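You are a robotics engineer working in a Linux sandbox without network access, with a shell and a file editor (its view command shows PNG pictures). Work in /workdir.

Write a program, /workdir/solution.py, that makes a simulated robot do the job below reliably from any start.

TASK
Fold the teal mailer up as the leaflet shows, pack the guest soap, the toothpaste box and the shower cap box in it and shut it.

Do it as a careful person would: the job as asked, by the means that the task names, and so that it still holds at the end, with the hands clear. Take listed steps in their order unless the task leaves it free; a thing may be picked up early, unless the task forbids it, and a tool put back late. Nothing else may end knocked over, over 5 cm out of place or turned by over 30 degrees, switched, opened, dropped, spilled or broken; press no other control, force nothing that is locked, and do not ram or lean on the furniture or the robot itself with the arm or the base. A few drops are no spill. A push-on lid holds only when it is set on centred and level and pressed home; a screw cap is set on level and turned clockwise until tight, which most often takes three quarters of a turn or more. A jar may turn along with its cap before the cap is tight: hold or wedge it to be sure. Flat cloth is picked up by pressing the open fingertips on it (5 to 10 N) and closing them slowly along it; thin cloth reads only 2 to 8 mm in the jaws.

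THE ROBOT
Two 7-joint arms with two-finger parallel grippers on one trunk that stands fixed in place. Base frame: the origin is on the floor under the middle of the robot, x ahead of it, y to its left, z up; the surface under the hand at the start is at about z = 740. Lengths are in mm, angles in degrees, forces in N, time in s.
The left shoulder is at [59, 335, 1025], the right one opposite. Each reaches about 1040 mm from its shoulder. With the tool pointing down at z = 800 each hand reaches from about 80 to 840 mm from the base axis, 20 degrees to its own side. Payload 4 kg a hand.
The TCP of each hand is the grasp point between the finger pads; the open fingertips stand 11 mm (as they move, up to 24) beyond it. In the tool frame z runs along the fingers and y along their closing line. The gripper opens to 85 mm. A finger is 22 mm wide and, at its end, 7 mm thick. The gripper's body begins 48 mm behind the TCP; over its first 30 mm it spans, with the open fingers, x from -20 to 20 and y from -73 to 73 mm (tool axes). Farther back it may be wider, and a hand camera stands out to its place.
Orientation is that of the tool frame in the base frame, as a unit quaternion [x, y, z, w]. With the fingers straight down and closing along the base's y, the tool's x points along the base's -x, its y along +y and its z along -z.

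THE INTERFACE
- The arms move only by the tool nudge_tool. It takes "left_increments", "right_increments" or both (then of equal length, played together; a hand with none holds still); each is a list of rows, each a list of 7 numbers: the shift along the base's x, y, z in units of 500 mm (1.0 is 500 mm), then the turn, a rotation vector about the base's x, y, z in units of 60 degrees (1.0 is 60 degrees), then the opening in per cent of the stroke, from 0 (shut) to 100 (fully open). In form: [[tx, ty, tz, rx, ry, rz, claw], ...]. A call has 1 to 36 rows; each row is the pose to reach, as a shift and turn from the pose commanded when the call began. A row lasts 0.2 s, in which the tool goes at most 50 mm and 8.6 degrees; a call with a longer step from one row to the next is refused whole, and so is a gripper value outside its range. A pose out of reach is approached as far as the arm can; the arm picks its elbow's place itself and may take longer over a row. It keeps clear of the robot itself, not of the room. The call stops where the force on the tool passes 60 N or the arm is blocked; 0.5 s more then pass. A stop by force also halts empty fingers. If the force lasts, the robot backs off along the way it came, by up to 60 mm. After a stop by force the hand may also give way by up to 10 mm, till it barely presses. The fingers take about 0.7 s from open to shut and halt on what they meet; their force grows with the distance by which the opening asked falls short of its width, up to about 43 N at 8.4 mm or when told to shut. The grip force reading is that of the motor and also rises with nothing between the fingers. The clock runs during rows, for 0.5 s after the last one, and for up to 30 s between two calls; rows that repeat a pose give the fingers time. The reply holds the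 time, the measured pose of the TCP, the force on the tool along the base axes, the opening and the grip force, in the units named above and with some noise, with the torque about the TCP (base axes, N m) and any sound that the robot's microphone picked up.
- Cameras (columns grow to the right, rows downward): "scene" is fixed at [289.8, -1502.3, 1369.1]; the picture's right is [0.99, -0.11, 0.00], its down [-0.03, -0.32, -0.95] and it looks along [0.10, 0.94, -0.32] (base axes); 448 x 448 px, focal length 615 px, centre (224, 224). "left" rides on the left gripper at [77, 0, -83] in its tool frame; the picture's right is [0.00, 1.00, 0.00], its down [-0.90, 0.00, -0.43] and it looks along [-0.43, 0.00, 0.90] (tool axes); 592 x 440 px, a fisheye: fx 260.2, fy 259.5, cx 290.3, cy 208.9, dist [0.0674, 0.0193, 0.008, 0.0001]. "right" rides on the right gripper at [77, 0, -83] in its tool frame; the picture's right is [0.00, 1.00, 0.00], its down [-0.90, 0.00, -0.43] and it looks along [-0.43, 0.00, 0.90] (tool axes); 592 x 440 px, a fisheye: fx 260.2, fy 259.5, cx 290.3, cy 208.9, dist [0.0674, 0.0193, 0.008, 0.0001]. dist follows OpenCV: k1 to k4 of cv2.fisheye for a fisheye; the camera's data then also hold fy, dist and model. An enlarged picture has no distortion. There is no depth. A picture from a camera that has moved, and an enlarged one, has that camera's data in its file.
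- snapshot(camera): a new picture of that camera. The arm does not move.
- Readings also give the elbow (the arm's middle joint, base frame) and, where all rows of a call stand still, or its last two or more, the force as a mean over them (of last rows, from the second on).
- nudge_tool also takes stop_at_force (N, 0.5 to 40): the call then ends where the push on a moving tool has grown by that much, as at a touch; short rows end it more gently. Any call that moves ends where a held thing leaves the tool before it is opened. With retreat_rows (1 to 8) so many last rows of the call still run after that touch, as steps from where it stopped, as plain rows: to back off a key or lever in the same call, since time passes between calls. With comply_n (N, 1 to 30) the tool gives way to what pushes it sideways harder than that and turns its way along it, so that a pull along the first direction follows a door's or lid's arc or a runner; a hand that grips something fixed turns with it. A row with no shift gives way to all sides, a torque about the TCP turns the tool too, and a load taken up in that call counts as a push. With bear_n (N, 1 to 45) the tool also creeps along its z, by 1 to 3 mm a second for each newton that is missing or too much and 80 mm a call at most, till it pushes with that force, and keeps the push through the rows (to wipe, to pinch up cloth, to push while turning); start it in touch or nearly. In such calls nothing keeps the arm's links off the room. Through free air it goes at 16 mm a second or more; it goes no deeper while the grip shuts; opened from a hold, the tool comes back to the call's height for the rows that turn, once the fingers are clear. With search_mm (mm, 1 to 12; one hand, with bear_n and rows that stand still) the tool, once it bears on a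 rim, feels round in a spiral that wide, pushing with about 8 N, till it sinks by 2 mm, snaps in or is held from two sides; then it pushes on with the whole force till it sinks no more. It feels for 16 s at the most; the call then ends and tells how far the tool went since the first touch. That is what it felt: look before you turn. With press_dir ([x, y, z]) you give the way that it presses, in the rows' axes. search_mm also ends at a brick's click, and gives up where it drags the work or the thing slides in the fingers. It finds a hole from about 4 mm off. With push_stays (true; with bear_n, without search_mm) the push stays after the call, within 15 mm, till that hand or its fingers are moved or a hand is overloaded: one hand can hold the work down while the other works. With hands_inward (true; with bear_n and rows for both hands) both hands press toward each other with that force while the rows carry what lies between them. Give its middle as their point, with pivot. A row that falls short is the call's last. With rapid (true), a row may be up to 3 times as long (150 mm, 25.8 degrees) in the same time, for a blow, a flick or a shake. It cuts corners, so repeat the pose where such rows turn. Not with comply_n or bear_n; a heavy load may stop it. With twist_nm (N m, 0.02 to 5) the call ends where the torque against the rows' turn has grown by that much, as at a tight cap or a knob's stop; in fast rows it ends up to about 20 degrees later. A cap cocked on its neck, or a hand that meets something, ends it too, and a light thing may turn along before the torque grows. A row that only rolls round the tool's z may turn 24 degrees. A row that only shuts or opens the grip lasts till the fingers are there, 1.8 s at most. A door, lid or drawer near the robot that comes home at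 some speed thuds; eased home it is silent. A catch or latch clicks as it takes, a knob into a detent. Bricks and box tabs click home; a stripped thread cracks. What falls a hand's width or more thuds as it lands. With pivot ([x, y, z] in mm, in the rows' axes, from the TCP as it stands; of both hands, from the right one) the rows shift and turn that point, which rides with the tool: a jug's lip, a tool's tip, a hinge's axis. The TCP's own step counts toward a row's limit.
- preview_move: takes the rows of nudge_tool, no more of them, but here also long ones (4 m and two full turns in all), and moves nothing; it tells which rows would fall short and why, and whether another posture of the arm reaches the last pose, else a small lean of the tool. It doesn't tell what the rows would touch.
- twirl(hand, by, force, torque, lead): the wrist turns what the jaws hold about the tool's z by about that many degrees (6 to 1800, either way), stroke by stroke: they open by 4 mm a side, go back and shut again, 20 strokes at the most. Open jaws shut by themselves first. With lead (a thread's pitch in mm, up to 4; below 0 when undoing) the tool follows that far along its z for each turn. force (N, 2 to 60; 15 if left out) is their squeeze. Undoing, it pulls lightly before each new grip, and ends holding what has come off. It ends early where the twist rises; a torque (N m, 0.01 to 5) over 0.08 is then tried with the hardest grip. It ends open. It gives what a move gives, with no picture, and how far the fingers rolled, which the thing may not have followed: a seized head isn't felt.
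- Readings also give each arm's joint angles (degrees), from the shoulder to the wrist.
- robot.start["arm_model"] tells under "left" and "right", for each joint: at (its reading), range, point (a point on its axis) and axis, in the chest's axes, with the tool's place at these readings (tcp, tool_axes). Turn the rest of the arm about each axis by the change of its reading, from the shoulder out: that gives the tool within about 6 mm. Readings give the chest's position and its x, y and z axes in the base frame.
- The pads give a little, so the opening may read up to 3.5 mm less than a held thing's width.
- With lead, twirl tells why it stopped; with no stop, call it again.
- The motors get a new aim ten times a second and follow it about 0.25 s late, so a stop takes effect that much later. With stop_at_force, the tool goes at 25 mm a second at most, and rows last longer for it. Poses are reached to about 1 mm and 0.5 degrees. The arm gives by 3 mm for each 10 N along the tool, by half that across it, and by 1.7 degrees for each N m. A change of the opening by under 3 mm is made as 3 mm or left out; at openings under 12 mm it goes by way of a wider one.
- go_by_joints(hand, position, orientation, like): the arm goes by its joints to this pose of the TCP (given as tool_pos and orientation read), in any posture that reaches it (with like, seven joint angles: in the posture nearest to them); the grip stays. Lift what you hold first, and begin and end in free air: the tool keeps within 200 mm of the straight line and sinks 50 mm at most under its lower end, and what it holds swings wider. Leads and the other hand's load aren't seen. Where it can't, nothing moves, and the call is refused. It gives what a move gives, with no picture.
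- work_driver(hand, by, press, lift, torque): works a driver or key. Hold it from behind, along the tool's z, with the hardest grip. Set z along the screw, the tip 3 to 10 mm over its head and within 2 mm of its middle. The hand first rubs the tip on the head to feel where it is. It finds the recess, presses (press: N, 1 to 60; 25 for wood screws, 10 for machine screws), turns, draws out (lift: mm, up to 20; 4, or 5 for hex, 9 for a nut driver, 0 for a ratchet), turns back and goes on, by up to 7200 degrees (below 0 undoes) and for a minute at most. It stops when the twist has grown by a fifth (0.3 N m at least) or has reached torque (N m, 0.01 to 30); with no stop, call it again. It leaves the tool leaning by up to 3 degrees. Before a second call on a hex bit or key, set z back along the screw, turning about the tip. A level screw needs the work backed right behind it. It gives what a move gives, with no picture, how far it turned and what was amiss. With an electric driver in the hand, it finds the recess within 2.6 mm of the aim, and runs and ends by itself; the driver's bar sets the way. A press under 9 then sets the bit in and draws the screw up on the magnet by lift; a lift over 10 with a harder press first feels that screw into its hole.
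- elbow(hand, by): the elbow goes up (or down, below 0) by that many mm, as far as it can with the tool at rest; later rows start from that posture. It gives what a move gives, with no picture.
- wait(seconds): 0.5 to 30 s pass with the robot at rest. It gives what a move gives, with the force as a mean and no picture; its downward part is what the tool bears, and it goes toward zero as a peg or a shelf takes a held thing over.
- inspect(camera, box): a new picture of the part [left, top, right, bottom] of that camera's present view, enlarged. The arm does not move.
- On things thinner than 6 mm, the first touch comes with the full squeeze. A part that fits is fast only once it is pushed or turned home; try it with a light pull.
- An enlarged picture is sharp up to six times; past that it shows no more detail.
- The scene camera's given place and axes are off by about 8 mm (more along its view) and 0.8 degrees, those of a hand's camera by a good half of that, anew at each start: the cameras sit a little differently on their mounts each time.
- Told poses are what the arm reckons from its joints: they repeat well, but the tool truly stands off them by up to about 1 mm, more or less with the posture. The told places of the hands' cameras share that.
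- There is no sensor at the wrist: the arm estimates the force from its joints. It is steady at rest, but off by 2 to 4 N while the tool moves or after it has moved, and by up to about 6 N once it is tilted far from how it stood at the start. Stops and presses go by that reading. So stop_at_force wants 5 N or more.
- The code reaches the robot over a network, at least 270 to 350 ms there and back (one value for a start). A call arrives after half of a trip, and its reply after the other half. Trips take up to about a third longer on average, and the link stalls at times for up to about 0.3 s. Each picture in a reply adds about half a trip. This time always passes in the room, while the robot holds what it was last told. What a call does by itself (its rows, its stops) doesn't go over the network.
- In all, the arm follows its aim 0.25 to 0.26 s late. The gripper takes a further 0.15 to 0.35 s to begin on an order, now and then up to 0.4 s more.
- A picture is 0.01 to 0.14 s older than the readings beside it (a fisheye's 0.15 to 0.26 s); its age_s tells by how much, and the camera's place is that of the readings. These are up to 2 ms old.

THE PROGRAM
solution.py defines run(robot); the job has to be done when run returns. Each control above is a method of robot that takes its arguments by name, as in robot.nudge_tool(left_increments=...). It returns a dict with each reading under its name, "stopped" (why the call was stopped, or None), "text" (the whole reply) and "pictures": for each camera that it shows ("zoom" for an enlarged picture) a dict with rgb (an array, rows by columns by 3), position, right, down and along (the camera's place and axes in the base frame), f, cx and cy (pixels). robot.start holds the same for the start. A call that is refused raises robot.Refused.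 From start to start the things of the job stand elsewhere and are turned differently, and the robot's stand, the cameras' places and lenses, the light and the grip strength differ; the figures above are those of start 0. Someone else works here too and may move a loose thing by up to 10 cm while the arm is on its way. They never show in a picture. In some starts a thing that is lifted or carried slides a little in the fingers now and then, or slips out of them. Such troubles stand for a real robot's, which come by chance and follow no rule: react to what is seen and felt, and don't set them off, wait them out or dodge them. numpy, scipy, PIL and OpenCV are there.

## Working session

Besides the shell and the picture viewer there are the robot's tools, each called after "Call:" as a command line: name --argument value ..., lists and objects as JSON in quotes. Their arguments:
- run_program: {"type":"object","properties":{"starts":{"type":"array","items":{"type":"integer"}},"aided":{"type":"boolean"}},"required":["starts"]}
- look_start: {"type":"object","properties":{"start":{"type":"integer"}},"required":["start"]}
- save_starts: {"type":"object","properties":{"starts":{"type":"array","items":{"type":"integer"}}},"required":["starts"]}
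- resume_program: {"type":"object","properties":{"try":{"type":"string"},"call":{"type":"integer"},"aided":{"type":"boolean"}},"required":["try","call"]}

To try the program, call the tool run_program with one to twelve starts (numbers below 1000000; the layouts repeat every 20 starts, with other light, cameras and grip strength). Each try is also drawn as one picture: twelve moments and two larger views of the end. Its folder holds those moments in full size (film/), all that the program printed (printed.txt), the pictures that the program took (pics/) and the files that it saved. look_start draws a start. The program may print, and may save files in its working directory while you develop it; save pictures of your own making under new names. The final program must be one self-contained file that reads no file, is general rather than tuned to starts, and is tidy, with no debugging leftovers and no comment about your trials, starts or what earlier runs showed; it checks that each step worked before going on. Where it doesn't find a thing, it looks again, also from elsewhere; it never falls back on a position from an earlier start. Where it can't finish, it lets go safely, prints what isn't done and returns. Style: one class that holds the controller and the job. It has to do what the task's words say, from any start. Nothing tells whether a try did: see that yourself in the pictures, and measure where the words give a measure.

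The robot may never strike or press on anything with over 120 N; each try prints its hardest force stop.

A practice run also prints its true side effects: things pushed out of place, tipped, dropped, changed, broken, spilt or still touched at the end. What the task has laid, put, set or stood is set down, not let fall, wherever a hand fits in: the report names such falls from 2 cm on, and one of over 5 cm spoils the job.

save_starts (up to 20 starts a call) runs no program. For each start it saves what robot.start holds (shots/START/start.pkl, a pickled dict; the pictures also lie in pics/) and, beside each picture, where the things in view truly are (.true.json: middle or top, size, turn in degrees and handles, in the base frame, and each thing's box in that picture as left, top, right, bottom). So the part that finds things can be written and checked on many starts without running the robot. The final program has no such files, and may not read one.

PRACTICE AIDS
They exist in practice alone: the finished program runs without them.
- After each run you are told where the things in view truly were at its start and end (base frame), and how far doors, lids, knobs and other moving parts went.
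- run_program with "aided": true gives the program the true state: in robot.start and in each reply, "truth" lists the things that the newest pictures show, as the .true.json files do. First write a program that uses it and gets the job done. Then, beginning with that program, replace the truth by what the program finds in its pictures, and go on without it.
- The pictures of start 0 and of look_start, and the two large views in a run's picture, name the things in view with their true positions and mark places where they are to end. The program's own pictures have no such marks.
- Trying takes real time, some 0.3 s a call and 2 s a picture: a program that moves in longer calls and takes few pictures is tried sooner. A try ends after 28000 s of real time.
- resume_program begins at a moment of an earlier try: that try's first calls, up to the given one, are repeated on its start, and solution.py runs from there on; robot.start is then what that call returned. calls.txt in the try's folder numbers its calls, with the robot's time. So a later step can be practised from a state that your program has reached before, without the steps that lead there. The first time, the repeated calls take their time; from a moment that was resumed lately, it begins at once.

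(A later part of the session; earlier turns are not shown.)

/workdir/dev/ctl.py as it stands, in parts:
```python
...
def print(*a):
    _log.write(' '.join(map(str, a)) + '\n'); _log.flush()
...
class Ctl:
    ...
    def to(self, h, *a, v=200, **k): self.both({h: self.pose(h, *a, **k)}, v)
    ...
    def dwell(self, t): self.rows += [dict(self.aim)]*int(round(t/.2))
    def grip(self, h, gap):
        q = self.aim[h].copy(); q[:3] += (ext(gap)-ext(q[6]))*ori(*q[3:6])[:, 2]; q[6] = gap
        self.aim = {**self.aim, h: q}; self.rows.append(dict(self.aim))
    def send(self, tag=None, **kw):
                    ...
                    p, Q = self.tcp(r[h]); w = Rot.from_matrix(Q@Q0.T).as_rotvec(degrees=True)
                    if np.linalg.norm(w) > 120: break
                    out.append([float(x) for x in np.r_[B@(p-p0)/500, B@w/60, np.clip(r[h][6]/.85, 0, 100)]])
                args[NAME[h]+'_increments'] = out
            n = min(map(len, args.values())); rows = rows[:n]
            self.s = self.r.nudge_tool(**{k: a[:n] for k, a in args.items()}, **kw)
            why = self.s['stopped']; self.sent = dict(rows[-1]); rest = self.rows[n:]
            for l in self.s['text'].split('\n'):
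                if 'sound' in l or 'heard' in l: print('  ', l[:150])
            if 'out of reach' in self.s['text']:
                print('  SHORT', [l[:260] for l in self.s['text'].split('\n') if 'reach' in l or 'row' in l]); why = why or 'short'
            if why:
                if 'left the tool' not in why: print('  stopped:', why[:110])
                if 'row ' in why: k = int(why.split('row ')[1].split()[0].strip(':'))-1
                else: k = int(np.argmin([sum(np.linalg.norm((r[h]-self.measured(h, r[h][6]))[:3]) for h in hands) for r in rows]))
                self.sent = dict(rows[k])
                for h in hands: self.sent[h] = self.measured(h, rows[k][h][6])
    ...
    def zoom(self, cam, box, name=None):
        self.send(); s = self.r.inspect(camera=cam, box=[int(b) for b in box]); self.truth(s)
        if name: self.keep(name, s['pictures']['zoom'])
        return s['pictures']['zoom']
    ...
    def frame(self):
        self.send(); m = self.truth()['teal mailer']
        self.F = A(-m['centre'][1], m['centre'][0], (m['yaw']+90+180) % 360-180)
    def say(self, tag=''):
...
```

Call:
resume_program --try "022_start16" --call 64 --aided true

```text
start 16: the program ran to its end; ended at 174 s after 17 calls; force stops 0; side effects: guest box flap is still touched; picture: runs/024_start16/film.png
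truly, at the start (base frame, mm): teal mailer middle [564.0, -80.0, 741.0], turned -85.0 degrees; guest soap middle [512.0, 222.0, 749.0], turned 129.0 degrees; teal mailer inside top [568.0, -79.0, 743.0], turned -85.0 degrees; toothpaste box middle [547.0, -421.0, 749.0], turned 103.0 degrees; shower cap box middle [728.0, 238.0, 748.0], turned 96.0 degrees; teal mailer right front ear middle [489.0, -205.0, 741.0], turned to -0.0 degrees (shut 90.0, open 0.0); teal mailer right outer wall middle [574.0, -209.0, 741.0], turned to -0.0 degrees (shut 90.0, open 0.0); teal mailer right wall top middle [577.0, -244.0, 741.0], turned to 0.0 degrees (shut 90.0, open 0.0); teal mailer front wall middle [478.0, -86.0, 741.0], turned to 0.0 degrees (shut 90.0, open 0.0); teal mailer right inner wall middle [580.0, -278.0, 741.0], turned to 0.0 degrees (shut 90.0, open 0.0); teal mailer right back ear middle [658.0, -191.0, 741.0], turned to 0.0 degrees (shut 90.0, open 0.0); teal mailer left inner wall middle [548.0, 119.0, 741.0], turned to 0.0 degrees (shut 90.0, open 0.0); teal mailer back wall middle [650.0, -73.0, 741.0], turned to -0.0 degrees (shut 90.0, open 0.0); teal mailer left wall top middle [551.0, 85.0, 741.0], turned to 0.0 degrees (shut 90.0, open 0.0); teal mailer left outer wall middle [554.0, 50.0, 741.0], turned to -0.0 degrees (shut 90.0, open 0.0); teal mailer left front ear middle [470.0, 32.0, 741.0], turned to -0.0 degrees (shut 90.0, open 0.0)
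truly, at the end (base frame, mm): teal mailer middle [481.0, -7.0, 744.0], turned -92.0 degrees; guest soap middle [528.0, 250.0, 749.0], turned 158.0 degrees; teal mailer inside top [485.0, -7.0, 745.0], turned -92.0 degrees; toothpaste box middle [547.0, -421.0, 749.0], turned 103.0 degrees; shower cap box middle [728.0, 238.0, 748.0], turned 96.0 degrees; teal mailer right inner wall middle [477.0, -98.0, 777.0], turned to 105.3 degrees (shut 90.0, open 0.0); teal mailer right wall top middle [475.0, -102.0, 807.0], turned to 73.8 degrees (shut 90.0, open 0.0); teal mailer right outer wall middle [477.0, -105.0, 775.0], turned to 89.7 degrees (shut 90.0, open 0.0); teal mailer right front ear middle [442.0, -101.0, 775.0], turned to 89.5 degrees (shut 90.0, open 0.0); teal mailer tuck flap middle [532.0, -9.0, 942.0], turned to 2.3 degrees (shut 90.0, open 0.0); teal mailer right lid wing middle [531.0, -119.0, 862.0], turned to 0.0 degrees (shut 90.0, open 0.0); teal mailer front wall middle [422.0, -5.0, 772.0], turned to 82.7 degrees (shut 90.0, open 0.0); teal mailer back wall middle [536.0, -9.0, 777.0], turned to 87.2 degrees (shut 90.0, open 0.0); teal mailer left lid wing middle [539.0, 101.0, 862.0], turned to 0.0 degrees (shut 90.0, open 0.0); teal mailer lid middle [535.0, -9.0, 861.0], turned to 2.2 degrees (shut 90.0, open 0.0); teal mailer left back ear middle [541.0, 110.0, 776.0], turned to -1.3 degrees (shut 90.0, open 0.0)
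truly, parts that move: teal mailer right front ear turns from 90 (shut) to 0 (open) degrees: -0 at the start, -0 to 93.9 on the way, 89.5 at the end; teal mailer right outer wall turns from 90 (shut) to 0 (open) degrees: -0 at the start, -0 to 90.5 on the way, 89.7 at the end; teal mailer right wall top turns from 90 (shut) to 0 (open) degrees: 0 at the start, 0 to 90.6 on the way, 73.8 at the end; teal mailer front wall turns from 90 (shut) to 0 (open) degrees: 0 at the start, 0 to 90.5 on the way, 82.7 at the end; teal mailer right inner wall turns from 90 (shut) to 0 (open) degrees: 0 at the start, 0 to 109.1 on the way, 105.3 at the end; teal mailer right back ear turns from 90 (shut) to 0 (open) degrees: 0 at the start, 0 to 92.6 on the way, 89.5 at the end; teal mailer left inner wall turns from 90 (shut) to 0 (open) degrees: 0 at the start, 0 to 0 on the way, 0 at the end; teal mailer back wall turns from 90 (shut) to 0 (open) degrees: -0 at the start, -0 to 87.6 on the way, 87.2 at the end
```

```bash
cd /workdir; dev/lg; dev/mont 'v_*'
```

```text
12:34
 t=142 L(55,-54,33) F(-0,-1,6) w3 R(173,-25,87) F(0,1,-1) w60 M(8,477,0,-2) t0 | bw=63 fw=90 lfe=-9 rbe=93 rfe=94 row=41
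let go t=145 L(57,-54,36) F(-1,-1,-1) w60 R(236,-0,75) F(-1,-0,-2) w0 M(8,477,0,-2) t0 | bw=63 fw=83 lfe=-9 rfe=94 row=41
  SHORT ['left hand out of reach, approached as far as the arm can: row 11 (row 11: joint 6 at its end (1 is at the shoulder); short by 13.0 mm and 2.0 degrees)']
  stopped: short
flap t=153 L(47,135,181) F(-3,-1,-1) w3 R(236,0,75) F(-2,-1,-2) w0 M(9,477,1,-2) t0 | bw=66 rbe=93 rfe=94 row=41
upright t=155 L(50,54,201) F(-1,-1,-1) w3 R(236,0,75) F(-2,-1,-2) w0 M(7,481,2,-2) t2 | bw=87 l=2 rbe=93 rfe=94 row=40 tf=3
75 t=157 L(50,55,201) F(-0,-1,-0) w3 R(137,-0,109) F(-1,0,-1) w0 M(6,481,2,-2) t2 | bw=87 fw=83 l=2 rbe=93 rfe=94 riw=3 row=71 rwt=3 tf=3
roll t=159 L(50,54,202) F(-0,-2,-2) w3 R(76,0,58) F(1,1,1) w57 M(6,480,2,-2) t2 | bw=88 fw=83 l=2 rbe=93 rfe=94 riw=11 row=90 rwt=79 tf=2
down t=161 L(50,54,202) F(-1,-2,-2) w3 R(77,0,43) F(-1,1,1) w48 M(7,480,2,-2) t2 | bw=87 fw=83 l=2 rbe=93 rfe=92 riw=33 row=90 rwt=87 tf=2
down t=162 L(49,54,202) F(-0,-2,-2) w3 R(82,0,34) F(-1,2,2) w36 M(7,481,2,-2) t2 | bw=88 fw=84 l=2 rbe=91 rfe=89 riw=51 row=88 rwt=90 tf=2
down t=164 L(49,54,202) F(-2,-3,-2) w3 R(86,0,28) F(-1,0,1) w28 M(8,481,3,-2) t2 | bw=87 fw=84 l=2 rbe=90 rfe=90 riw=65 row=89 rwt=91 tf=2
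down t=165 L(49,55,202) F(-2,-2,-1) w3 R(90,1,28) F(-1,-0,-0) w21 M(9,481,3,-2) t2 | bw=87 fw=84 l=2 rbe=90 rfe=89 riw=74 row=89 rwt=90 tf=2
down t=167 L(49,54,202) F(-3,-2,-1) w3 R(92,1,29) F(-3,1,2) w20 M(10,481,3,-2) t2 | bw=87 fw=84 l=2 rbe=89 rfe=89 riw=80 row=89 rwt=86 tf=2
down t=169 L(49,54,201) F(-4,-3,-2) w3 R(93,-0,29) F(-3,2,2) w13 M(8,480,2,-2) t2 | bw=88 fw=83 l=2 rbe=90 rfe=89 riw=104 row=90 rwt=71 tf=3
down t=171 L(49,55,201) F(-4,-2,-3) w3 R(95,1,28) F(-3,1,2) w10 M(8,481,2,-2) t2 | bw=87 fw=83 l=3 rbe=90 rfe=90 riw=109 row=90 rwt=71 tf=2
open t=173 L(50,55,202) F(-0,-2,-1) w3 R(85,0,28) F(-0,0,-1) w30 M(7,481,3,-2) t2 | bw=87 fw=83 l=2 rbe=90 rfe=90 riw=106 row=90 rwt=74 tf=2
81 173.7 s inspect
['v_pinch.png', 'v_z.png']
```

View /workdir/pics/a.png

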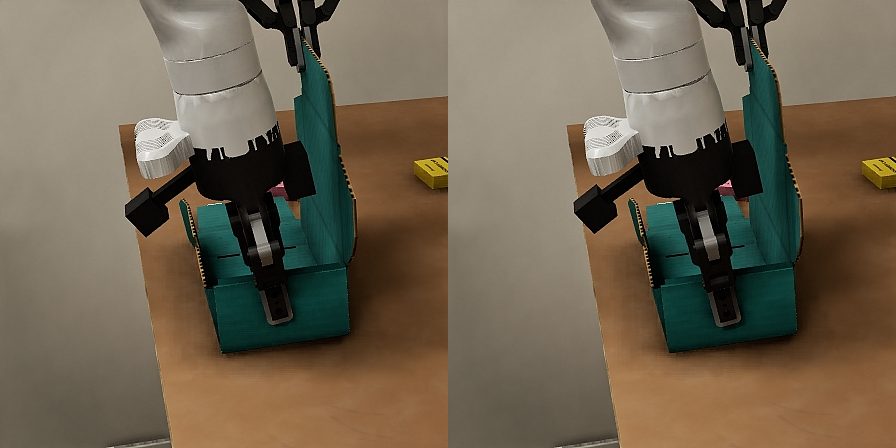

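```bash
cd /workdir; python3 - <<'E'
s=open('dev/ctl.py').read()
s=s.replace("""                if 'sound' in l or 'heard' in l: print('  ', l[:150])""","""                if not l.startswith(('left_', 'right_', 'time', 'chest', 'stopped', 'left joints', 'right joints')) and l.strip() and 'reach' not in l: print('  TEXT', l[:150])""")
open('dev/ctl.py','w').write(s)
E
cat > dev/s5.py <<'E'
def run(robot):
    b = Ctl(robot); b.frame(); b.say(); h = R; print(list(b.s))
    b.to(L, by=(0, 0, -4)); b.send('down')
    b.to(h, z=85); b.to(h, (95, -10, 85), gap=0); b.dwell(.4); b.to(h, z=72)
    for z in (64, 60, 56): b.to(h, z=z, v=30); b.send('press')
    b.to(h, z=85); b.send('up')
    b.to(h, (70, -90, 85), lean=(0, -20)); b.to(h, z=50)
    for v in (-70, -66, -62, -58): b.to(h, (70, v, 50), v=50); b.send('front')
    b.to(h, (70, -90, 50), v=50); b.send('off')
    b.grip(L, 85); b.dwell(1); b.send('let go')
    b.to(L, by=(20, 0, 60)); b.send('away'); b.dwell(5); b.send('wait')
    b.to(h, z=100); b.to(h, (40, -10, 130), hd=90, lean=(0, -10), gap=85); b.dwell(.4); b.send(); b.zoom('right', [190, 110, 390, 310], 'v_in')
E
cat dev/ctl.py dev/s5.py > solution.py
```

```text
(no output)
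```

Call:
resume_program --try "024_start16" --call 81 --aided true

```text
start 16: the program ran to its end; ended at 202 s after 15 calls; force stops 0; side effects: none; picture: runs/025_start16/film.png
truly, at the start (base frame, mm): teal mailer middle [564.0, -80.0, 741.0], turned -85.0 degrees; guest soap middle [512.0, 222.0, 749.0], turned 129.0 degrees; teal mailer inside top [568.0, -79.0, 743.0], turned -85.0 degrees; toothpaste box middle [547.0, -421.0, 749.0], turned 103.0 degrees; shower cap box middle [728.0, 238.0, 748.0], turned 96.0 degrees; teal mailer right front ear middle [489.0, -205.0, 741.0], turned to -0.0 degrees (shut 90.0, open 0.0); teal mailer right outer wall middle [574.0, -209.0, 741.0], turned to -0.0 degrees (shut 90.0, open 0.0); teal mailer right wall top middle [577.0, -244.0, 741.0], turned to 0.0 degrees (shut 90.0, open 0.0); teal mailer front wall middle [478.0, -86.0, 741.0], turned to 0.0 degrees (shut 90.0, open 0.0); teal mailer right inner wall middle [580.0, -278.0, 741.0], turned to 0.0 degrees (shut 90.0, open 0.0); teal mailer right back ear middle [658.0, -191.0, 741.0], turned to 0.0 degrees (shut 90.0, open 0.0); teal mailer left inner wall middle [548.0, 119.0, 741.0], turned to 0.0 degrees (shut 90.0, open 0.0); teal mailer back wall middle [650.0, -73.0, 741.0], turned to -0.0 degrees (shut 90.0, open 0.0); teal mailer left wall top middle [551.0, 85.0, 741.0], turned to 0.0 degrees (shut 90.0, open 0.0); teal mailer left outer wall middle [554.0, 50.0, 741.0], turned to -0.0 degrees (shut 90.0, open 0.0); teal mailer left front ear middle [470.0, 32.0, 741.0], turned to -0.0 degrees (shut 90.0, open 0.0)
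truly, at the end (base frame, mm): teal mailer middle [487.0, -7.0, 741.0], turned -92.0 degrees; guest soap middle [529.0, 250.0, 749.0], turned 158.0 degrees; teal mailer inside top [491.0, -7.0, 743.0], turned -92.0 degrees; toothpaste box middle [547.0, -421.0, 749.0], turned 103.0 degrees; shower cap box middle [728.0, 238.0, 748.0], turned 96.0 degrees; teal mailer lid middle [539.0, -9.0, 857.0], turned to 1.0 degrees (shut 90.0, open 0.0); teal mailer right wall top middle [484.0, -102.0, 805.0], turned to 87.2 degrees (shut 90.0, open 0.0); teal mailer tuck flap middle [537.0, -9.0, 938.0], turned to -0.1 degrees (shut 90.0, open 0.0); teal mailer right lid wing middle [535.0, -119.0, 858.0], turned to 0.0 degrees (shut 90.0, open 0.0); teal mailer right inner wall middle [484.0, -98.0, 774.0], turned to 92.1 degrees (shut 90.0, open 0.0); teal mailer front wall middle [433.0, -5.0, 773.0], turned to 89.7 degrees (shut 90.0, open 0.0); teal mailer right front ear middle [454.0, -101.0, 772.0], turned to 89.5 degrees (shut 90.0, open 0.0); teal mailer right outer wall middle [484.0, -105.0, 773.0], turned to 89.6 degrees (shut 90.0, open 0.0); teal mailer right back ear middle [514.0, -103.0, 771.0], turned to 89.5 degrees (shut 90.0, open 0.0); teal mailer back wall middle [541.0, -9.0, 773.0], turned to 90.9 degrees (shut 90.0, open 0.0); teal mailer left lid wing middle [543.0, 101.0, 858.0], turned to 0.0 degrees (shut 90.0, open 0.0)
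truly, parts that move: teal mailer right front ear turns from 90 (shut) to 0 (open) degrees: -0 at the start, -0 to 93.9 on the way, 89.5 at the end; teal mailer right outer wall turns from 90 (shut) to 0 (open) degrees: -0 at the start, -0 to 90.5 on the way, 89.6 at the end; teal mailer right wall top turns from 90 (shut) to 0 (open) degrees: 0 at the start, 0 to 90.6 on the way, 87.2 at the end; teal mailer front wall turns from 90 (shut) to 0 (open) degrees: 0 at the start, 0 to 90.5 on the way, 89.7 at the end; teal mailer right inner wall turns from 90 (shut) to 0 (open) degrees: 0 at the start, 0 to 109.1 on the way, 92.1 at the end; teal mailer right back ear turns from 90 (shut) to 0 (open) degrees: 0 at the start, 0 to 92.6 on the way, 89.5 at the end; teal mailer left inner wall turns from 90 (shut) to 0 (open) degrees: 0 at the start, 0 to 0 on the way, 0 at the end; teal mailer back wall turns from 90 (shut) to 0 (open) degrees: -0 at the start, -0 to 90.9 on the way, 90.9 at the end
```

```bash
cd /workdir; dev/lg; dev/mont 'v_*'
```

```text
12:38
 t=174 L(49,50,202) F(-0,-2,-1) w3 R(87,-4,28) F(-0,0,-1) w30 M(7,481,3,-2) t2 | bw=87 fw=83 l=2 rbe=90 rfe=90 riw=105 row=90 rwt=74 tf=2
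['stopped', 'text', 'time', 'left_tool_pos', 'left_orientation', 'left_wrist_force', 'left_torque', 'left_width', 'left_grip_force', 'left_joint angles', 'left_elbow', 'right_tool_pos', 'right_orientation', 'right_wrist_force', 'right_torque', 'right_width', 'right_grip_force', 'right_joint angles', 'right_elbow', 'chest position', 'chest axes', '2.43 times; it has an f, cx and cy of its own', 'truth', 'pictures', 'arm_model']
down t=175 L(49,50,198) F(-1,-2,2) w3 R(87,-4,28) F(-0,0,-0) w30 M(7,481,1,-2) t0 | bw=89 fw=83 l=3 rbe=90 rfe=90 riw=105 row=90 rwt=74 tf=2
  TEXT heard: click, click
press t=177 L(49,50,198) F(-1,-2,1) w3 R(94,-9,68) F(-1,0,8) w0 M(7,481,0,-2) t0 | bw=89 fw=83 l=3 rbe=90 rfe=90 riw=99 row=90 rwt=80 tf=2
press t=178 L(49,50,198) F(-1,-2,1) w3 R(93,-9,68) F(-0,-1,15) w0 M(7,481,0,-2) t0 | bw=89 fw=88 l=3 rbe=90 rfe=90 riw=98 row=90 rwt=81 tf=2
press t=179 L(48,50,198) F(-1,-2,0) w3 R(93,-9,67) F(1,-2,22) w0 M(7,481,0,-2) t0 | bw=89 fw=88 l=3 rbe=90 rfe=90 riw=93 row=90 rwt=88 tf=2
up t=180 L(49,51,198) F(-1,-1,0) w3 R(96,-10,85) F(-1,1,0) w0 M(7,481,1,-2) t0 | bw=89 fw=88 l=2 rbe=90 rfe=90 riw=92 row=90 rwt=87 tf=2
front t=183 L(49,50,198) F(-1,-2,1) w3 R(71,-70,50) F(-1,1,0) w0 M(7,481,1,-2) t0 | bw=89 fw=88 l=2 rbe=90 rfe=90 riw=92 row=90 rwt=87 tf=2
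front t=184 L(49,51,198) F(-0,-1,2) w3 R(70,-66,50) F(-2,0,0) w0 M(7,482,1,-2) t0 | bw=90 fw=89 l=2 rbe=90 rfe=90 riw=92 row=90 rwt=87 tf=2
front t=185 L(49,51,198) F(-1,-1,-0) w3 R(70,-61,50) F(-1,-1,1) w0 M(7,486,1,-2) t0 | bw=90 fw=89 l=3 rbe=90 rfe=90 riw=92 row=90 rwt=87
front t=186 L(49,51,198) F(-1,-1,-1) w3 R(70,-58,50) F(-0,-1,0) w0 M(7,489,1,-2) t0 | bw=91 fw=90 l=4 rbe=90 rfe=90 riw=92 row=90 rwt=87
off t=187 L(49,51,198) F(-1,-1,-1) w3 R(70,-90,50) F(0,1,-1) w0 M(7,488,1,-2) t0 | bw=91 fw=90 l=3 rbe=90 rfe=90 riw=92 row=90 rwt=87
let go t=190 L(54,50,210) F(-1,-1,-1) w85 R(70,-90,50) F(-0,1,-1) w0 M(7,487,0,-2) t0 | bw=91 fw=90 rbe=90 rfe=90 riw=92 row=90 rwt=87
away t=192 L(75,50,270) F(-1,-2,-2) w85 R(70,-90,50) F(0,1,-1) w0 M(7,487,0,-2) t0 | bw=91 fw=90 rbe=90 rfe=90 riw=92 row=90 rwt=87
wait t=197 L(74,50,269) F(-1,-3,-2) w85 R(70,-90,50) F(0,1,-1) w0 M(7,487,0,-2) t0 | bw=91 fw=90 rbe=90 rfe=90 riw=92 row=90 rwt=87
96 201.8 s inspect
['v_in.png']
```

View /workdir/pics/a.png

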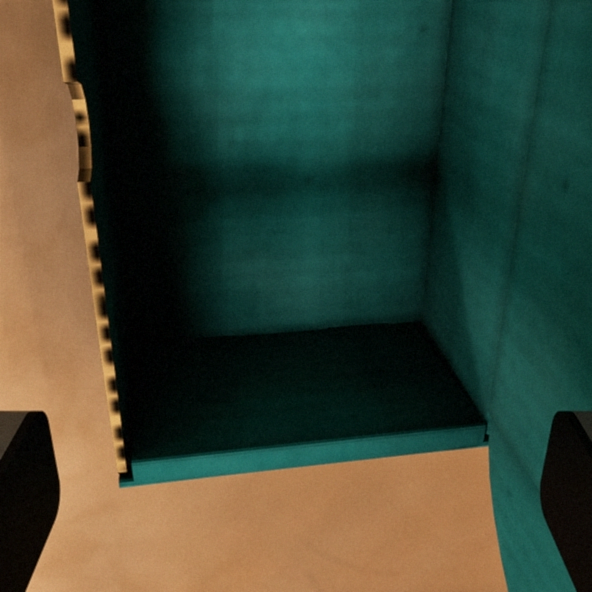

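```bash
cd /workdir; ls; ls dev runs | head -100; cat dev/ctl.py
```

```text
dev
pics
runs
shots
solution.py
start0
dev:
arm.py
base.py
cam.py
ctl.py
dry.py
e.py
e1.py
e2.py
e3.py
geo.py
last
lg
mont
s1.py
s2.py
s3.py
s4.py
s5.py

runs:
002_start4
003_start16
004_start16
005_start16
006_start16
007_start16
008_start16
009_start16
010_start16
011_start16
012_start16
013_start16
014_start16
015_start16
016_start16
017_start16
018_start16
019_start16
020_start16
021_start16
022_start16
023_start16
024_start16
025_start16
import numpy as np, cv2, pickle, time
from scipy.spatial.transform import Rotation as Rot
from PIL import Image
_log = open('log.txt', 'w')
def print(*a):
    _log.write(' '.join(map(str, a)) + '\n'); _log.flush()
A = lambda *v: np.array(v, float)
def sind(a): return np.sin(np.radians(a))
def cosd(a): return np.cos(np.radians(a))
def rot(*v): return Rot.from_rotvec(np.ravel(v), degrees=True).as_matrix()
def fmt(v, d=0): return '(' + ','.join('%.*f' % (d, x) for x in v) + ')'
def ext(w): return np.sqrt(57.5**2-(w/2-5.7)**2)-33
def ori(h, lu, lv): return rot(-lv, lu, 0) @ rot(0, 0, h+90) @ np.diag([1., -1, -1])
B = rot(0, 0, -90); Z0 = A(0, 0, 740)
R, L = 1, -1
NAME = {R: 'right', L: 'left'}
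def sym(p): return p+[(-u,v) for u,v in p[::-1]]
PAN={'base':(None,(0,0),sym([(98.3,-54.5),(98.3,54.5)])),
 'front':('base',(0,-54.5),sym([(95,-54.5),(95,-117)])),
 'back':('base',(0,54.5),sym([(95,54.5),(95,117.6)])),
 'lid':('back',(0,117.6),sym([(87,117.6),(87,223.4)])),
 'flap':('lid',(0,223.4),sym([(83,223.4),(83,261),(77,277),(61,283)]))}
for s,n in((1,'R'),(-1,'L')):
    for k,par,h,p in[('fe','front',95,[(95,-57),(145,-57),(145,-99),(120,-113),(95,-115.5)]),('be','back',95,[(95,57),(145,57),(145,99),(120,113),(95,115.5)]),
      ('out','base',98.3,[(98.3,-56),(161.3,-56),(161.3,56),(98.3,56)]),('top','out'+n,161.3,[(161.3,-53),(168,-53),(168,53),(161.3,53)]),
      ('in','top'+n,168,[(168,-52),(229.5,-49),(229.5,49),(168,52)]),
      ('wing','lid',87,[(87,120.5),(100,123),(112,129),(125,140),(135,153),(142,165),(142,199),(87,218.5)])]:
        PAN[k+n]=(par,(s*h,0),[(s*u,v) for u,v in p])
def frames(ang):
    F={}
    for n,(par,h,p) in PAN.items():
        if par is None: F[n]=(np.eye(3),A(0,0,1.4)); continue
        h=A(*h,0); d=h/np.linalg.norm(h); r=rot(np.cross(d,[0,0,1])*ang.get(n,ang.get(n[:-1],0)))
        Q,t=F[par]; F[n]=(Q@r,t+Q@(h-r@h))
    return F
def on(ang,n,u,v,z=0):
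    Q,t=frames(ang)[n]; return Q@A(u,v,z)+t

class Ctl:
    def __init__(self, robot):
        self.r = robot; self.s = robot.start; self.T = {}
        self.F = A(0, 0, 0); self.rows = []; self.sent = {}; self.aim = {}
        for h in (R, L):
            q = self.measured(h)
            if q[6] < 5 or self.s[NAME[h]+'_grip_force'] > 15: 
                q[:3] += (ext(0)-ext(q[6]))*ori(*q[3:6])[:, 2]; q[6] = 0
            self.sent[h] = self.aim[h] = q
    def measured(self, h, gap=None):
        Q = B.T @ Rot.from_quat(self.s[NAME[h]+'_orientation']).as_matrix()
        gap = min(85, self.s[NAME[h]+'_width']) if gap is None else gap
        up = -Q[:, 2]; r = np.hypot(*up[:2]); lean = up[:2]/(r+1e-9)*np.degrees(np.arctan2(r, up[2]))
        x = rot(-lean[1], lean[0], 0).T @ Q[:, 0]
        hd = np.degrees(np.arctan2(x[1], x[0])) - 90
        ref = self.sent[h][3] if h in self.sent else 35*h
        hd = (hd - ref + 180) % 360 - 180 + ref
        return np.r_[B.T @ (self.s[NAME[h]+'_tool_pos'] - Z0) + ext(gap)*Q[:, 2], hd, lean, gap]
    def tcp(self, q):
        Q = ori(*q[3:6]); return q[:3] - ext(q[6])*Q[:, 2], Q
    def W(self, h, q):
        q = np.array(q, float) * [h, 1, 1, h, h, 1, 1]; M = rot(0, 0, self.F[2])[:2, :2]
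        return np.r_[M @ q[:2] + self.F[:2], q[2], q[3]+self.F[2], M @ q[4:6], q[6]]
    def M(self, h, q):
        M = rot(0, 0, -self.F[2])[:2, :2]
        return np.r_[M @ (q[:2]-self.F[:2]), q[2], q[3]-self.F[2], M @ q[4:6], q[6]] * [h, 1, 1, h, h, 1, 1]
    def pose(self, h, p=None, hd=None, lean=None, gap=None, by=None, z=None):
        q = self.M(h, self.aim[h])
        if p is not None: q[:3] = p
        if z is not None: q[2] = z
        if by is not None: q[:3] += by
        if hd is not None: q[3] = hd
        if lean is not None: q[4:6] = lean
        if gap is not None: q[6] = gap
        return self.W(h, q)
    def to(self, h, *a, v=200, **k): self.both({h: self.pose(h, *a, **k)}, v)
    def both(self, goal, v=200):
        n = 1
        for h, q in goal.items():
            d = q - self.aim[h]
            n = max(n, np.linalg.norm(d[:3])/(v*.2))
        n = int(np.ceil(n))
        while True:
            rows = [{h: np.r_[(self.aim[h] + (goal.get(h, self.aim[h])-self.aim[h])*k/n)] for h in (R, L)} for k in range(n+1)]
            ok = True
            for h in goal:
                T = [self.tcp(r[h]) for r in rows]
                for (p, P), (q, Q) in zip(T, T[1:]):
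                    if np.linalg.norm(q-p) > 48 or np.degrees(Rot.from_matrix(Q@P.T).magnitude()) > 8.2: ok = False
            if ok: break
            n += 1
        self.rows += rows[1:]; self.aim = dict(rows[-1])
    def dwell(self, t): self.rows += [dict(self.aim)]*int(round(t/.2))
    def grip(self, h, gap):
        q = self.aim[h].copy(); q[:3] += (ext(gap)-ext(q[6]))*ori(*q[3:6])[:, 2]; q[6] = gap
        self.aim = {**self.aim, h: q}; self.rows.append(dict(self.aim))
    def send(self, tag=None, **kw):
        ok = True
        while self.rows:
            rows = self.rows[:36]
            hands = [h for h in (R, L) if any(abs(r[h]-self.sent[h]).max() > 1e-6 for r in rows)]
            if not hands:
                self.s = self.r.wait(seconds=max(.5, .2*len(rows))); self.rows = self.rows[36:]; continue
            args = {}
            for h in hands:
                p0, Q0 = self.tcp(self.sent[h]); out = []
                for r in rows:
                    p, Q = self.tcp(r[h]); w = Rot.from_matrix(Q@Q0.T).as_rotvec(degrees=True)
                    if np.linalg.norm(w) > 120: break
                    out.append([float(x) for x in np.r_[B@(p-p0)/500, B@w/60, np.clip(r[h][6]/.85, 0, 100)]])
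                args[NAME[h]+'_increments'] = out
            n = min(map(len, args.values())); rows = rows[:n]
            self.s = self.r.nudge_tool(**{k: a[:n] for k, a in args.items()}, **kw)
            why = self.s['stopped']; self.sent = dict(rows[-1]); rest = self.rows[n:]
            for l in self.s['text'].split('\n'):
                if not l.startswith(('left_', 'right_', 'time', 'chest', 'stopped', 'left joints', 'right joints')) and l.strip() and 'reach' not in l: print('  TEXT', l[:150])
            if 'out of reach' in self.s['text']:
                print('  SHORT', [l[:260] for l in self.s['text'].split('\n') if 'reach' in l or 'row' in l]); why = why or 'short'
            if why:
                if 'left the tool' not in why: print('  stopped:', why[:110])
                if 'row ' in why: k = int(why.split('row ')[1].split()[0].strip(':'))-1
                else: k = int(np.argmin([sum(np.linalg.norm((r[h]-self.measured(h, r[h][6]))[:3]) for h in hands) for r in rows]))
                self.sent = dict(rows[k])
                for h in hands: self.sent[h] = self.measured(h, rows[k][h][6])
                rest = self.rows[k+(why == 'short'):]; self.rows = []; self.aim = dict(self.sent)
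                if rest and ('left the tool' in why or why == 'short'):
                    self.both(rest[0], 100); self.rows += rest[1:]; self.aim = dict(rest[-1])
                else: ok = False
            else: self.rows = rest
        if tag is not None: self.say(tag)
        return ok
    def force(self, h): return rot(0, 0, -self.F[2]) @ B.T @ self.s[NAME[h]+'_wrist_force'] * [h, 1, 1]
    def keep(self, name, pic):
        Image.fromarray(np.asarray(pic['rgb']).astype(np.uint8)).save(name + '.png')
        pickle.dump(dict(pic, truth=self.truth(), state={k: v for k, v in self.s.items() if k != 'pictures'}), open(name + '.pkl', 'wb'))
    def snap(self, cam, name=None):
        self.send(); s = self.r.snapshot(camera=cam); self.truth(s)
        if name: self.keep(name, s['pictures'][cam])
        return s['pictures'][cam]
    def zoom(self, cam, box, name=None):
        self.send(); s = self.r.inspect(camera=cam, box=[int(b) for b in box]); self.truth(s)
        if name: self.keep(name, s['pictures']['zoom'])
        return s['pictures']['zoom']
    def view(self, name, r=200, at=(0, 0, 70)):
        pic = self.scene = getattr(self, 'scene', None) or self.r.start['pictures'].get('scene') or self.snap('scene')
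        d = B @ self.W(R, [*at, 0, 0, 0, 0])[:3] + Z0 - pic['position']; z = d @ pic['along']
        x, y, k = pic['cx']+pic['f']*(d@pic['right'])/z, pic['cy']+pic['f']*(d@pic['down'])/z, pic['f']*r/z
        self.zoom('scene', np.clip([x-k, y-k, x+k, y+k], 0, 448), name)
    def truth(self, s=None):
        if s is None:
            for t in self.T.values(): t['old'] = True
        for t in (s or self.s).get('truth') or []: self.T[t['name']] = dict(t)
        return self.T
    def frame(self):
        self.send(); m = self.truth()['teal mailer']
        self.F = A(-m['centre'][1], m['centre'][0], (m['yaw']+90+180) % 360-180)
    def say(self, tag=''):
        T = self.truth(); out = '%s t=%.0f' % (tag, self.s['time'])
        for h in (L, R):
            out += ' %s%s F%s w%.0f' % (NAME[h][0].upper(), fmt(self.M(h, self.measured(h))[:3]), fmt(self.force(h)), self.s[NAME[h]+'_width'])
            q = np.array(self.s[NAME[h]+'_joint angles'])
            if self.s[NAME[h]+'_elbow'][2] < 1150 or (abs(q) > A(168, 120, 168, 143, 168, 112, 168)).any(): out += ' e%.0f q%s' % (self.s[NAME[h]+'_elbow'][2], fmt(q))
        if 'teal mailer' in T:
            m = T['teal mailer']
            out += ' M%s%s t%s |' % ('?' if m.get('old') else '', fmt([-m['centre'][1], m['centre'][0], m['centre'][2]-741, m['yaw']+90]), m['tilt'])
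            for n in sorted(T):
                if 'now' in T[n] and abs(T[n]['now']) > .5 and not T[n].get('old'):
                    out += ' %s=%.0f' % (''.join(w[0] for w in n.split()[2:]), T[n]['now'])
        print(out)
```

```bash
cd /workdir; for f in s1 s2 s3 s4 s5; do echo "#### $f"; cat dev/$f.py; done; cat dev/lg dev/mont dev/last
```

```text
#### s1
def drag(b, goal):
    for k in range(2):
        b.frame(); F = b.F.copy()
        b.to(L, (0, 0, 40), hd=0, lean=(0, 0), gap=85); b.to(L, z=12); b.dwell(.2); b.to(L, z=-4, v=40)
        n = int(max(np.linalg.norm(goal[:2]-F[:2])/(14 if k == 0 else 6), abs(goal[2]-F[2])/5))+1
        for i in range(1, n+1):
            b.F = F+(goal-F)*i/n; b.to(L, (0, 0, -4), hd=0)
        b.dwell(.4); b.to(L, z=30); b.send('drag')
    b.frame()
def backwall(b):
    hk = dict(hd=90, lean=(55, 10), gap=0)
    b.both({L: b.pose(L, (0, -104, 14)), R: b.pose(R, (112, 254, 60), **hk)}); b.to(R, z=12)
    b.to(L, z=-4, v=30); b.send('seesaw'); b.view('v_seesaw', 260, (0, 80, 60))
    b.to(R, (62, 254, 12), v=100); b.send('under')
    b.to(L, z=6, v=25); b.to(L, z=25); b.send('rest')
    b.to(L, (55, 0, 25), hd=90, lean=(30, -8), gap=0); b.to(L, z=10); b.dwell(.2); b.to(L, z=-4, v=40); b.send('hold')
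    def hook(a, u=62, v=254): return on({'back': a}, 'flap', u, v, -np.interp(a, [0, 90], [24, 8]))
    for a in range(15, 76, 10): b.to(R, hook(a))
    b.send('a75')
    for a in range(65, 24, -10): b.to(R, hook(a))
    b.send('a25')
    b.to(L, z=25); b.to(L, (190, 0, 25), lean=(32, 0), gap=70); b.dwell(.4); b.to(L, z=10); b.dwell(.2); b.to(L, z=-8, v=40); b.send('hold2'); b.frame()
    for a in range(35, 126, 10): b.to(R, hook(a))
    b.send('a125')
    for a in (130, 134, 138, 142): b.to(R, hook(a)); b.send('a%d' % a)
    b.view('v_over', 260)
    b.dwell(3)
    for a in range(130, 59, -10): b.to(R, hook(a))
    b.send('rel')
def run(robot):
    b = Ctl(robot); b.say()
    b.both({R: A(300, 450, 250, 90, 0, 0, 0), L: A(-50, 500, 200, 0, 0, 0, 85)}); b.send('ready')
    drag(b, A(50, 365+76, 0))
    backwall(b)
#### s2
def frontwall(b):
    F = b.F.copy(); goal = A(0, 490, 0)
    b.to(L, z=0)
    b.both({R: b.pose(R, (130, 130, 200))})
    n = int(np.linalg.norm(goal[:2]-F[:2])/10)+1
    for i in range(1, n+1):
        b.F = F+(goal-F)*i/n; b.to(L, (190, 6, 0), hd=90, lean=(32, 0))
    b.dwell(.4); b.to(L, z=40); b.send('dragged'); b.frame()
    b.both({L: b.pose(L, (60, -60, 60), hd=45, lean=(5, -20), gap=0), R: b.pose(R, (130, 60, 200), lean=(40, -15))})
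    b.both({L: b.pose(L, (30, -145, 40), hd=0, lean=(0, -45)), R: b.pose(R, (30, 70, 195))})
    b.to(L, z=10)
    for a in (70, 62, 53):
        b.to(R, on({'back': a}, 'flap', 30, 250, 8), v=100)
    b.send('tilt')
    b.to(L, (30, -110, 10), v=100); b.send('under')
    for a in (60, 70, 80, 88): b.to(R, on({'back': a}, 'flap', 30, 250, 8), v=100)
    b.send('rest')
    b.to(R, (90, 0, 150), hd=180, lean=(10, -10), gap=85); b.to(R, (55, 15, 60), lean=(0, 0)); b.to(R, z=10); b.dwell(.2); b.to(R, z=-12, v=40); b.send('hold'); b.frame()
    def hook(a): b.to(L, on({'front': a}, 'front', 35, -np.interp(a, [10, 50], [108, 102]), -np.interp(a, [0, 48, 90, 146], [12, 12, 8, 3])), lean=(np.interp(a, [20, 110], [0, 20]), -45))
    for a in (20, 30, 40, 50, 60): hook(a)
    b.send('a60')
    for a in (70, 80, 90, 100, 110, 120, 130, 140, 148, 156): hook(a)
    b.send('a156')
    b.dwell(3); b.send('held')
    for a in (140, 130, 120, 110, 100, 90, 70): hook(a)
    b.send('rel')
    b.both({L: b.pose(L, (55, -90, 100), lean=(15, -30)), R: b.pose(R, z=90)})
    b.both({L: b.pose(L, (55, -58, 100), hd=-90, lean=(15, 0), gap=50), R: b.pose(R, (190, 20, 90), lean=(48, 8), gap=0)}); b.frame()
    b.to(L, (55, -54.5, 36)); b.grip(L, 0); b.dwell(.6); b.send('gripped')
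    b.to(L, by=(0, 0, -2)); b.send('pressed'); b.frame()
def ears(b, h, bw):
    b.to(h, (190, 95, 22), hd=180, lean=(48, 8), gap=0); b.to(h, (133, 92, 18)); b.send('behind')
    for p, lean in [((130, 74, 20), (48, 8)), ((131, 54, 24), (48, 0)), ((120, 36, 26), (45, -10)), ((102, 28, 28), (35, -16)), ((86, 29, 28), (22, -18)), ((74, 35, 27), (12, -18)), ((66, 46, 25), (5, -18))]:
        b.to(h, p, lean=lean, v=100); b.send('be')
    b.dwell(3); b.send()
    b.to(h, (80, 25, 30), v=100); b.to(h, (110, 0, 40), v=100); b.to(h, (130, -20, 90), lean=(5, 0)); b.send('be rel')
    b.to(h, (130, -85, 90)); b.to(h, (127, -78, 32))
    for p in [(131, -53), (127, -36), (114, -23), (95, -17), (78, -23), (68, -34)]:
        b.to(h, (*p, 32), v=100); b.send('fe')
    b.dwell(3); b.send()
    b.to(h, (76, -22, 40), v=100); b.to(h, (85, -17, 90), v=100); b.send('fe rel')
def run(robot):
    b = Ctl(robot); b.frame(); b.say()
    b.sent[L] = b.aim[L] = b.W(L, (190, 6, -8, 90, 32, 0, 70))
    frontwall(b)
    ears(b, R, 70)
    b.to(R, (200, -25, 120)); b.send('end'); b.view('v_ears', 200); b.snap('right', 'r_ears')
#### s3
def fing(p, lean, gap, side):
    "centre tip so that the outer (+1) or inner (-1) pad tip is at p"
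    return A(*p) - side*gap/2*A(cosd(lean), 0, -sind(lean))
def side(b, h):
    b.both({h: b.pose(h, fing((245, -25, 30), 52, 60, 1), hd=180, lean=(52, 0), gap=60), -h: b.pose(-h, by=(0, 0, 28))})
    b.to(h, fing((245, -25, 7), 52, 60, 1)); b.send('lifted')
    b.to(h, fing((216, -25, 7), 52, 60, 1), v=100); b.send('under'); b.view('v_under')
    b.to(-h, by=(0, 0, -29), v=100); b.send('lowered')
    for a in range(10, 91, 10):
        ln = np.interp(a, [10, 90], [52, 15])
        b.to(h, fing(on({'out': a}, 'inR', 214, np.interp(a, [10, 90], [-25, -25]), -np.interp(a, [0, 45], [8, 2])), ln, 60, 1), lean=(ln, 0))
        if a in (30, 60, 80, 90): b.send('up%d' % a)
    b.dwell(1)
    for a in (80, 70, 60, 50, 40, 35):
        ln = np.interp(a, [40, 90], [45, 15])
        b.to(h, fing(on({'out': a}, 'inR', 214, -25, -2), ln, 60, 1), lean=(ln, 0))
    b.send('rel')
    b.to(h, fing(on({'out': 35}, 'inR', 255, -25, -2), 45, 60, 1)); b.to(h, on({'out': 28}, 'inR', 255, 0), gap=0, lean=(45, -8)); b.dwell(.4)
    b.to(h, on({'out': 28}, 'inR', 212, 0)); b.send('re')
    for a in (45, 60, 75): b.to(h, on({'out': a}, 'inR', 212, 0, -10), lean=(np.interp(a, [45, 90], [40, 30]), -8))
    b.send('75')
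    for p, ln, g in [((110, 0, 114), 30, 10), ((92, 0, 114), 28, 56), ((77, 0, 110), 28, 56), ((57, 0, 93), 25, 56), ((51, 0, 69), 25, 56)]:
        b.to(h, fing(p, ln, g, -1), lean=(ln, -8), gap=g, v=100); b.send('roll')
    b.view('v_roll')
    for z, ln, g in [(38, 12, 48), (32, 4, 36), (28, 0, 24), (28, 0, 14), (28, 0, 6)]:
        b.to(h, fing((100.5, 0, z), ln, max(g, 10), 1), lean=(ln, -8), gap=g, v=50); b.dwell(.4); b.send('down')
        if g == 24: b.view('v_down')
    b.view('v_pinch')
    b.grip(h, 30); b.dwell(.4); b.send('open')
def run(robot):
    b = Ctl(robot); b.frame(); b.say()
    b.sent[L] = b.aim[L] = b.aim[L] - [0, 0, 1, 0, 0, 0, 0]
    side(b, R); b.view('v_z')
#### s4
def fing(p, lean, gap, side):
    return A(*p) - side*gap/2*A(cosd(lean), 0, -sind(lean))
def tilt(a, out):
    "heading and lean of a hand that grips the flap with the back wall at angle a"
    Q = rot(a-90, 0, 0) @ ori(-90, out, 0); up = -Q[:, 2]; r = np.hypot(*up[:2]); lean = up[:2]/r*np.degrees(np.arctan2(r, up[2]))
    x = rot(-lean[1], lean[0], 0).T @ Q[:, 0]
    return dict(hd=(np.degrees(np.arctan2(x[1], x[0]))+180) % 360-270, lean=lean)
def run(robot):
    b = Ctl(robot); b.frame(); b.say(); h = R
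    b.to(h, fing(on({'out': 35}, 'inR', 255, -25, -2), 45, 60, 1)); b.to(h, on({'out': 28}, 'inR', 255, 0), gap=0, lean=(45, -8))
    b.grip(L, 60); b.dwell(.4); b.send('let go')
    b.to(L, by=(20, 0, 60)); b.to(L, (60, 0, 260)); b.to(L, on({'back': 66}, 'flap', 50, 305), **tilt(66, 25)); b.to(L, on({'back': 66}, 'flap', 50, 256)); b.grip(L, 0); b.dwell(.6); b.send('flap')
    for a in (74, 82, 90): b.to(L, on({'back': a}, 'flap', 50, 255), **tilt(a+(a-66)/6, 25))
    b.send('upright')
    b.to(h, on({'out': 28}, 'inR', 212, 0))
    for a in (45, 60, 75): b.to(h, on({'out': a}, 'inR', 212, 0, -10), lean=(np.interp(a, [45, 90], [40, 30]), -10))
    b.send('75')
    for p, ln, g in [((110, 0, 114), 30, 10), ((92, 0, 114), 28, 56), ((77, 0, 110), 28, 56), ((57, 0, 93), 25, 56), ((51, 0, 69), 25, 56)]:
        b.to(h, fing(p, ln, g, -1), lean=(ln, -10), gap=g, v=100)
    b.send('roll')
    for z, ln, g in [(38, 12, 48), (32, 4, 36), (28, 0, 28), (28, 0, 22), (28, 0, 17), (28, 0, 13), (28, 0, 6)]:
        b.to(h, fing((100.5, 0, z), ln, max(g, 10), 1), lean=(ln, -10), gap=g, v=50); b.dwell(.4); b.send('down')
    b.view('v_pinch')
    b.to(h, fing((100.5, 0, 28), 0, 30, 1), gap=30); b.dwell(.4); b.send('open'); b.view('v_z')
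#### s5
def run(robot):
    b = Ctl(robot); b.frame(); b.say(); h = R; print(list(b.s))
    b.to(L, by=(0, 0, -4)); b.send('down')
    b.to(h, z=85); b.to(h, (95, -10, 85), gap=0); b.dwell(.4); b.to(h, z=72)
    for z in (64, 60, 56): b.to(h, z=z, v=30); b.send('press')
    b.to(h, z=85); b.send('up')
    b.to(h, (70, -90, 85), lean=(0, -20)); b.to(h, z=50)
    for v in (-70, -66, -62, -58): b.to(h, (70, v, 50), v=50); b.send('front')
    b.to(h, (70, -90, 50), v=50); b.send('off')
    b.grip(L, 85); b.dwell(1); b.send('let go')
    b.to(L, by=(20, 0, 60)); b.send('away'); b.dwell(5); b.send('wait')
    b.to(h, z=100); b.to(h, (40, -10, 130), hd=90, lean=(0, -10), gap=85); b.dwell(.4); b.send(); b.zoom('right', [190, 110, 390, 310], 'v_in')
#!/bin/sh
cd /workdir; date +%H:%M; sed 's/ [a-z]*=-\?1\b//g' $(dev/last)/log.txt; tail -1 $(dev/last)/calls.txt | cut -c1-40
#!/usr/bin/env python3
import sys,glob,subprocess
from PIL import Image
d=subprocess.check_output('/workdir/dev/last').decode().strip()
f=[g for n in sys.argv[1:] for g in sorted(glob.glob(n if '/' in n else f'{d}/{n}.png'))]
im=[Image.open(x).convert('RGB') for x in f]; n=min(3,len(im)); w=max(i.width for i in im); h=max(i.height for i in im)
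W=Image.new('RGB',(w*n,h*((len(im)+n-1)//n)))
for k,i in enumerate(im): W.paste(i,(w*(k%n),h*(k//n)))
if W.width>1500: W=W.resize((1500,W.height*1500//W.width))
W.save('/workdir/pics/a.png'); print([x.split('/')[-1] for x in f])
#!/bin/bash
cd /workdir/runs; echo /workdir/runs/$(ls -d * | sort -n | tail -${1:-1} | head -1)
```

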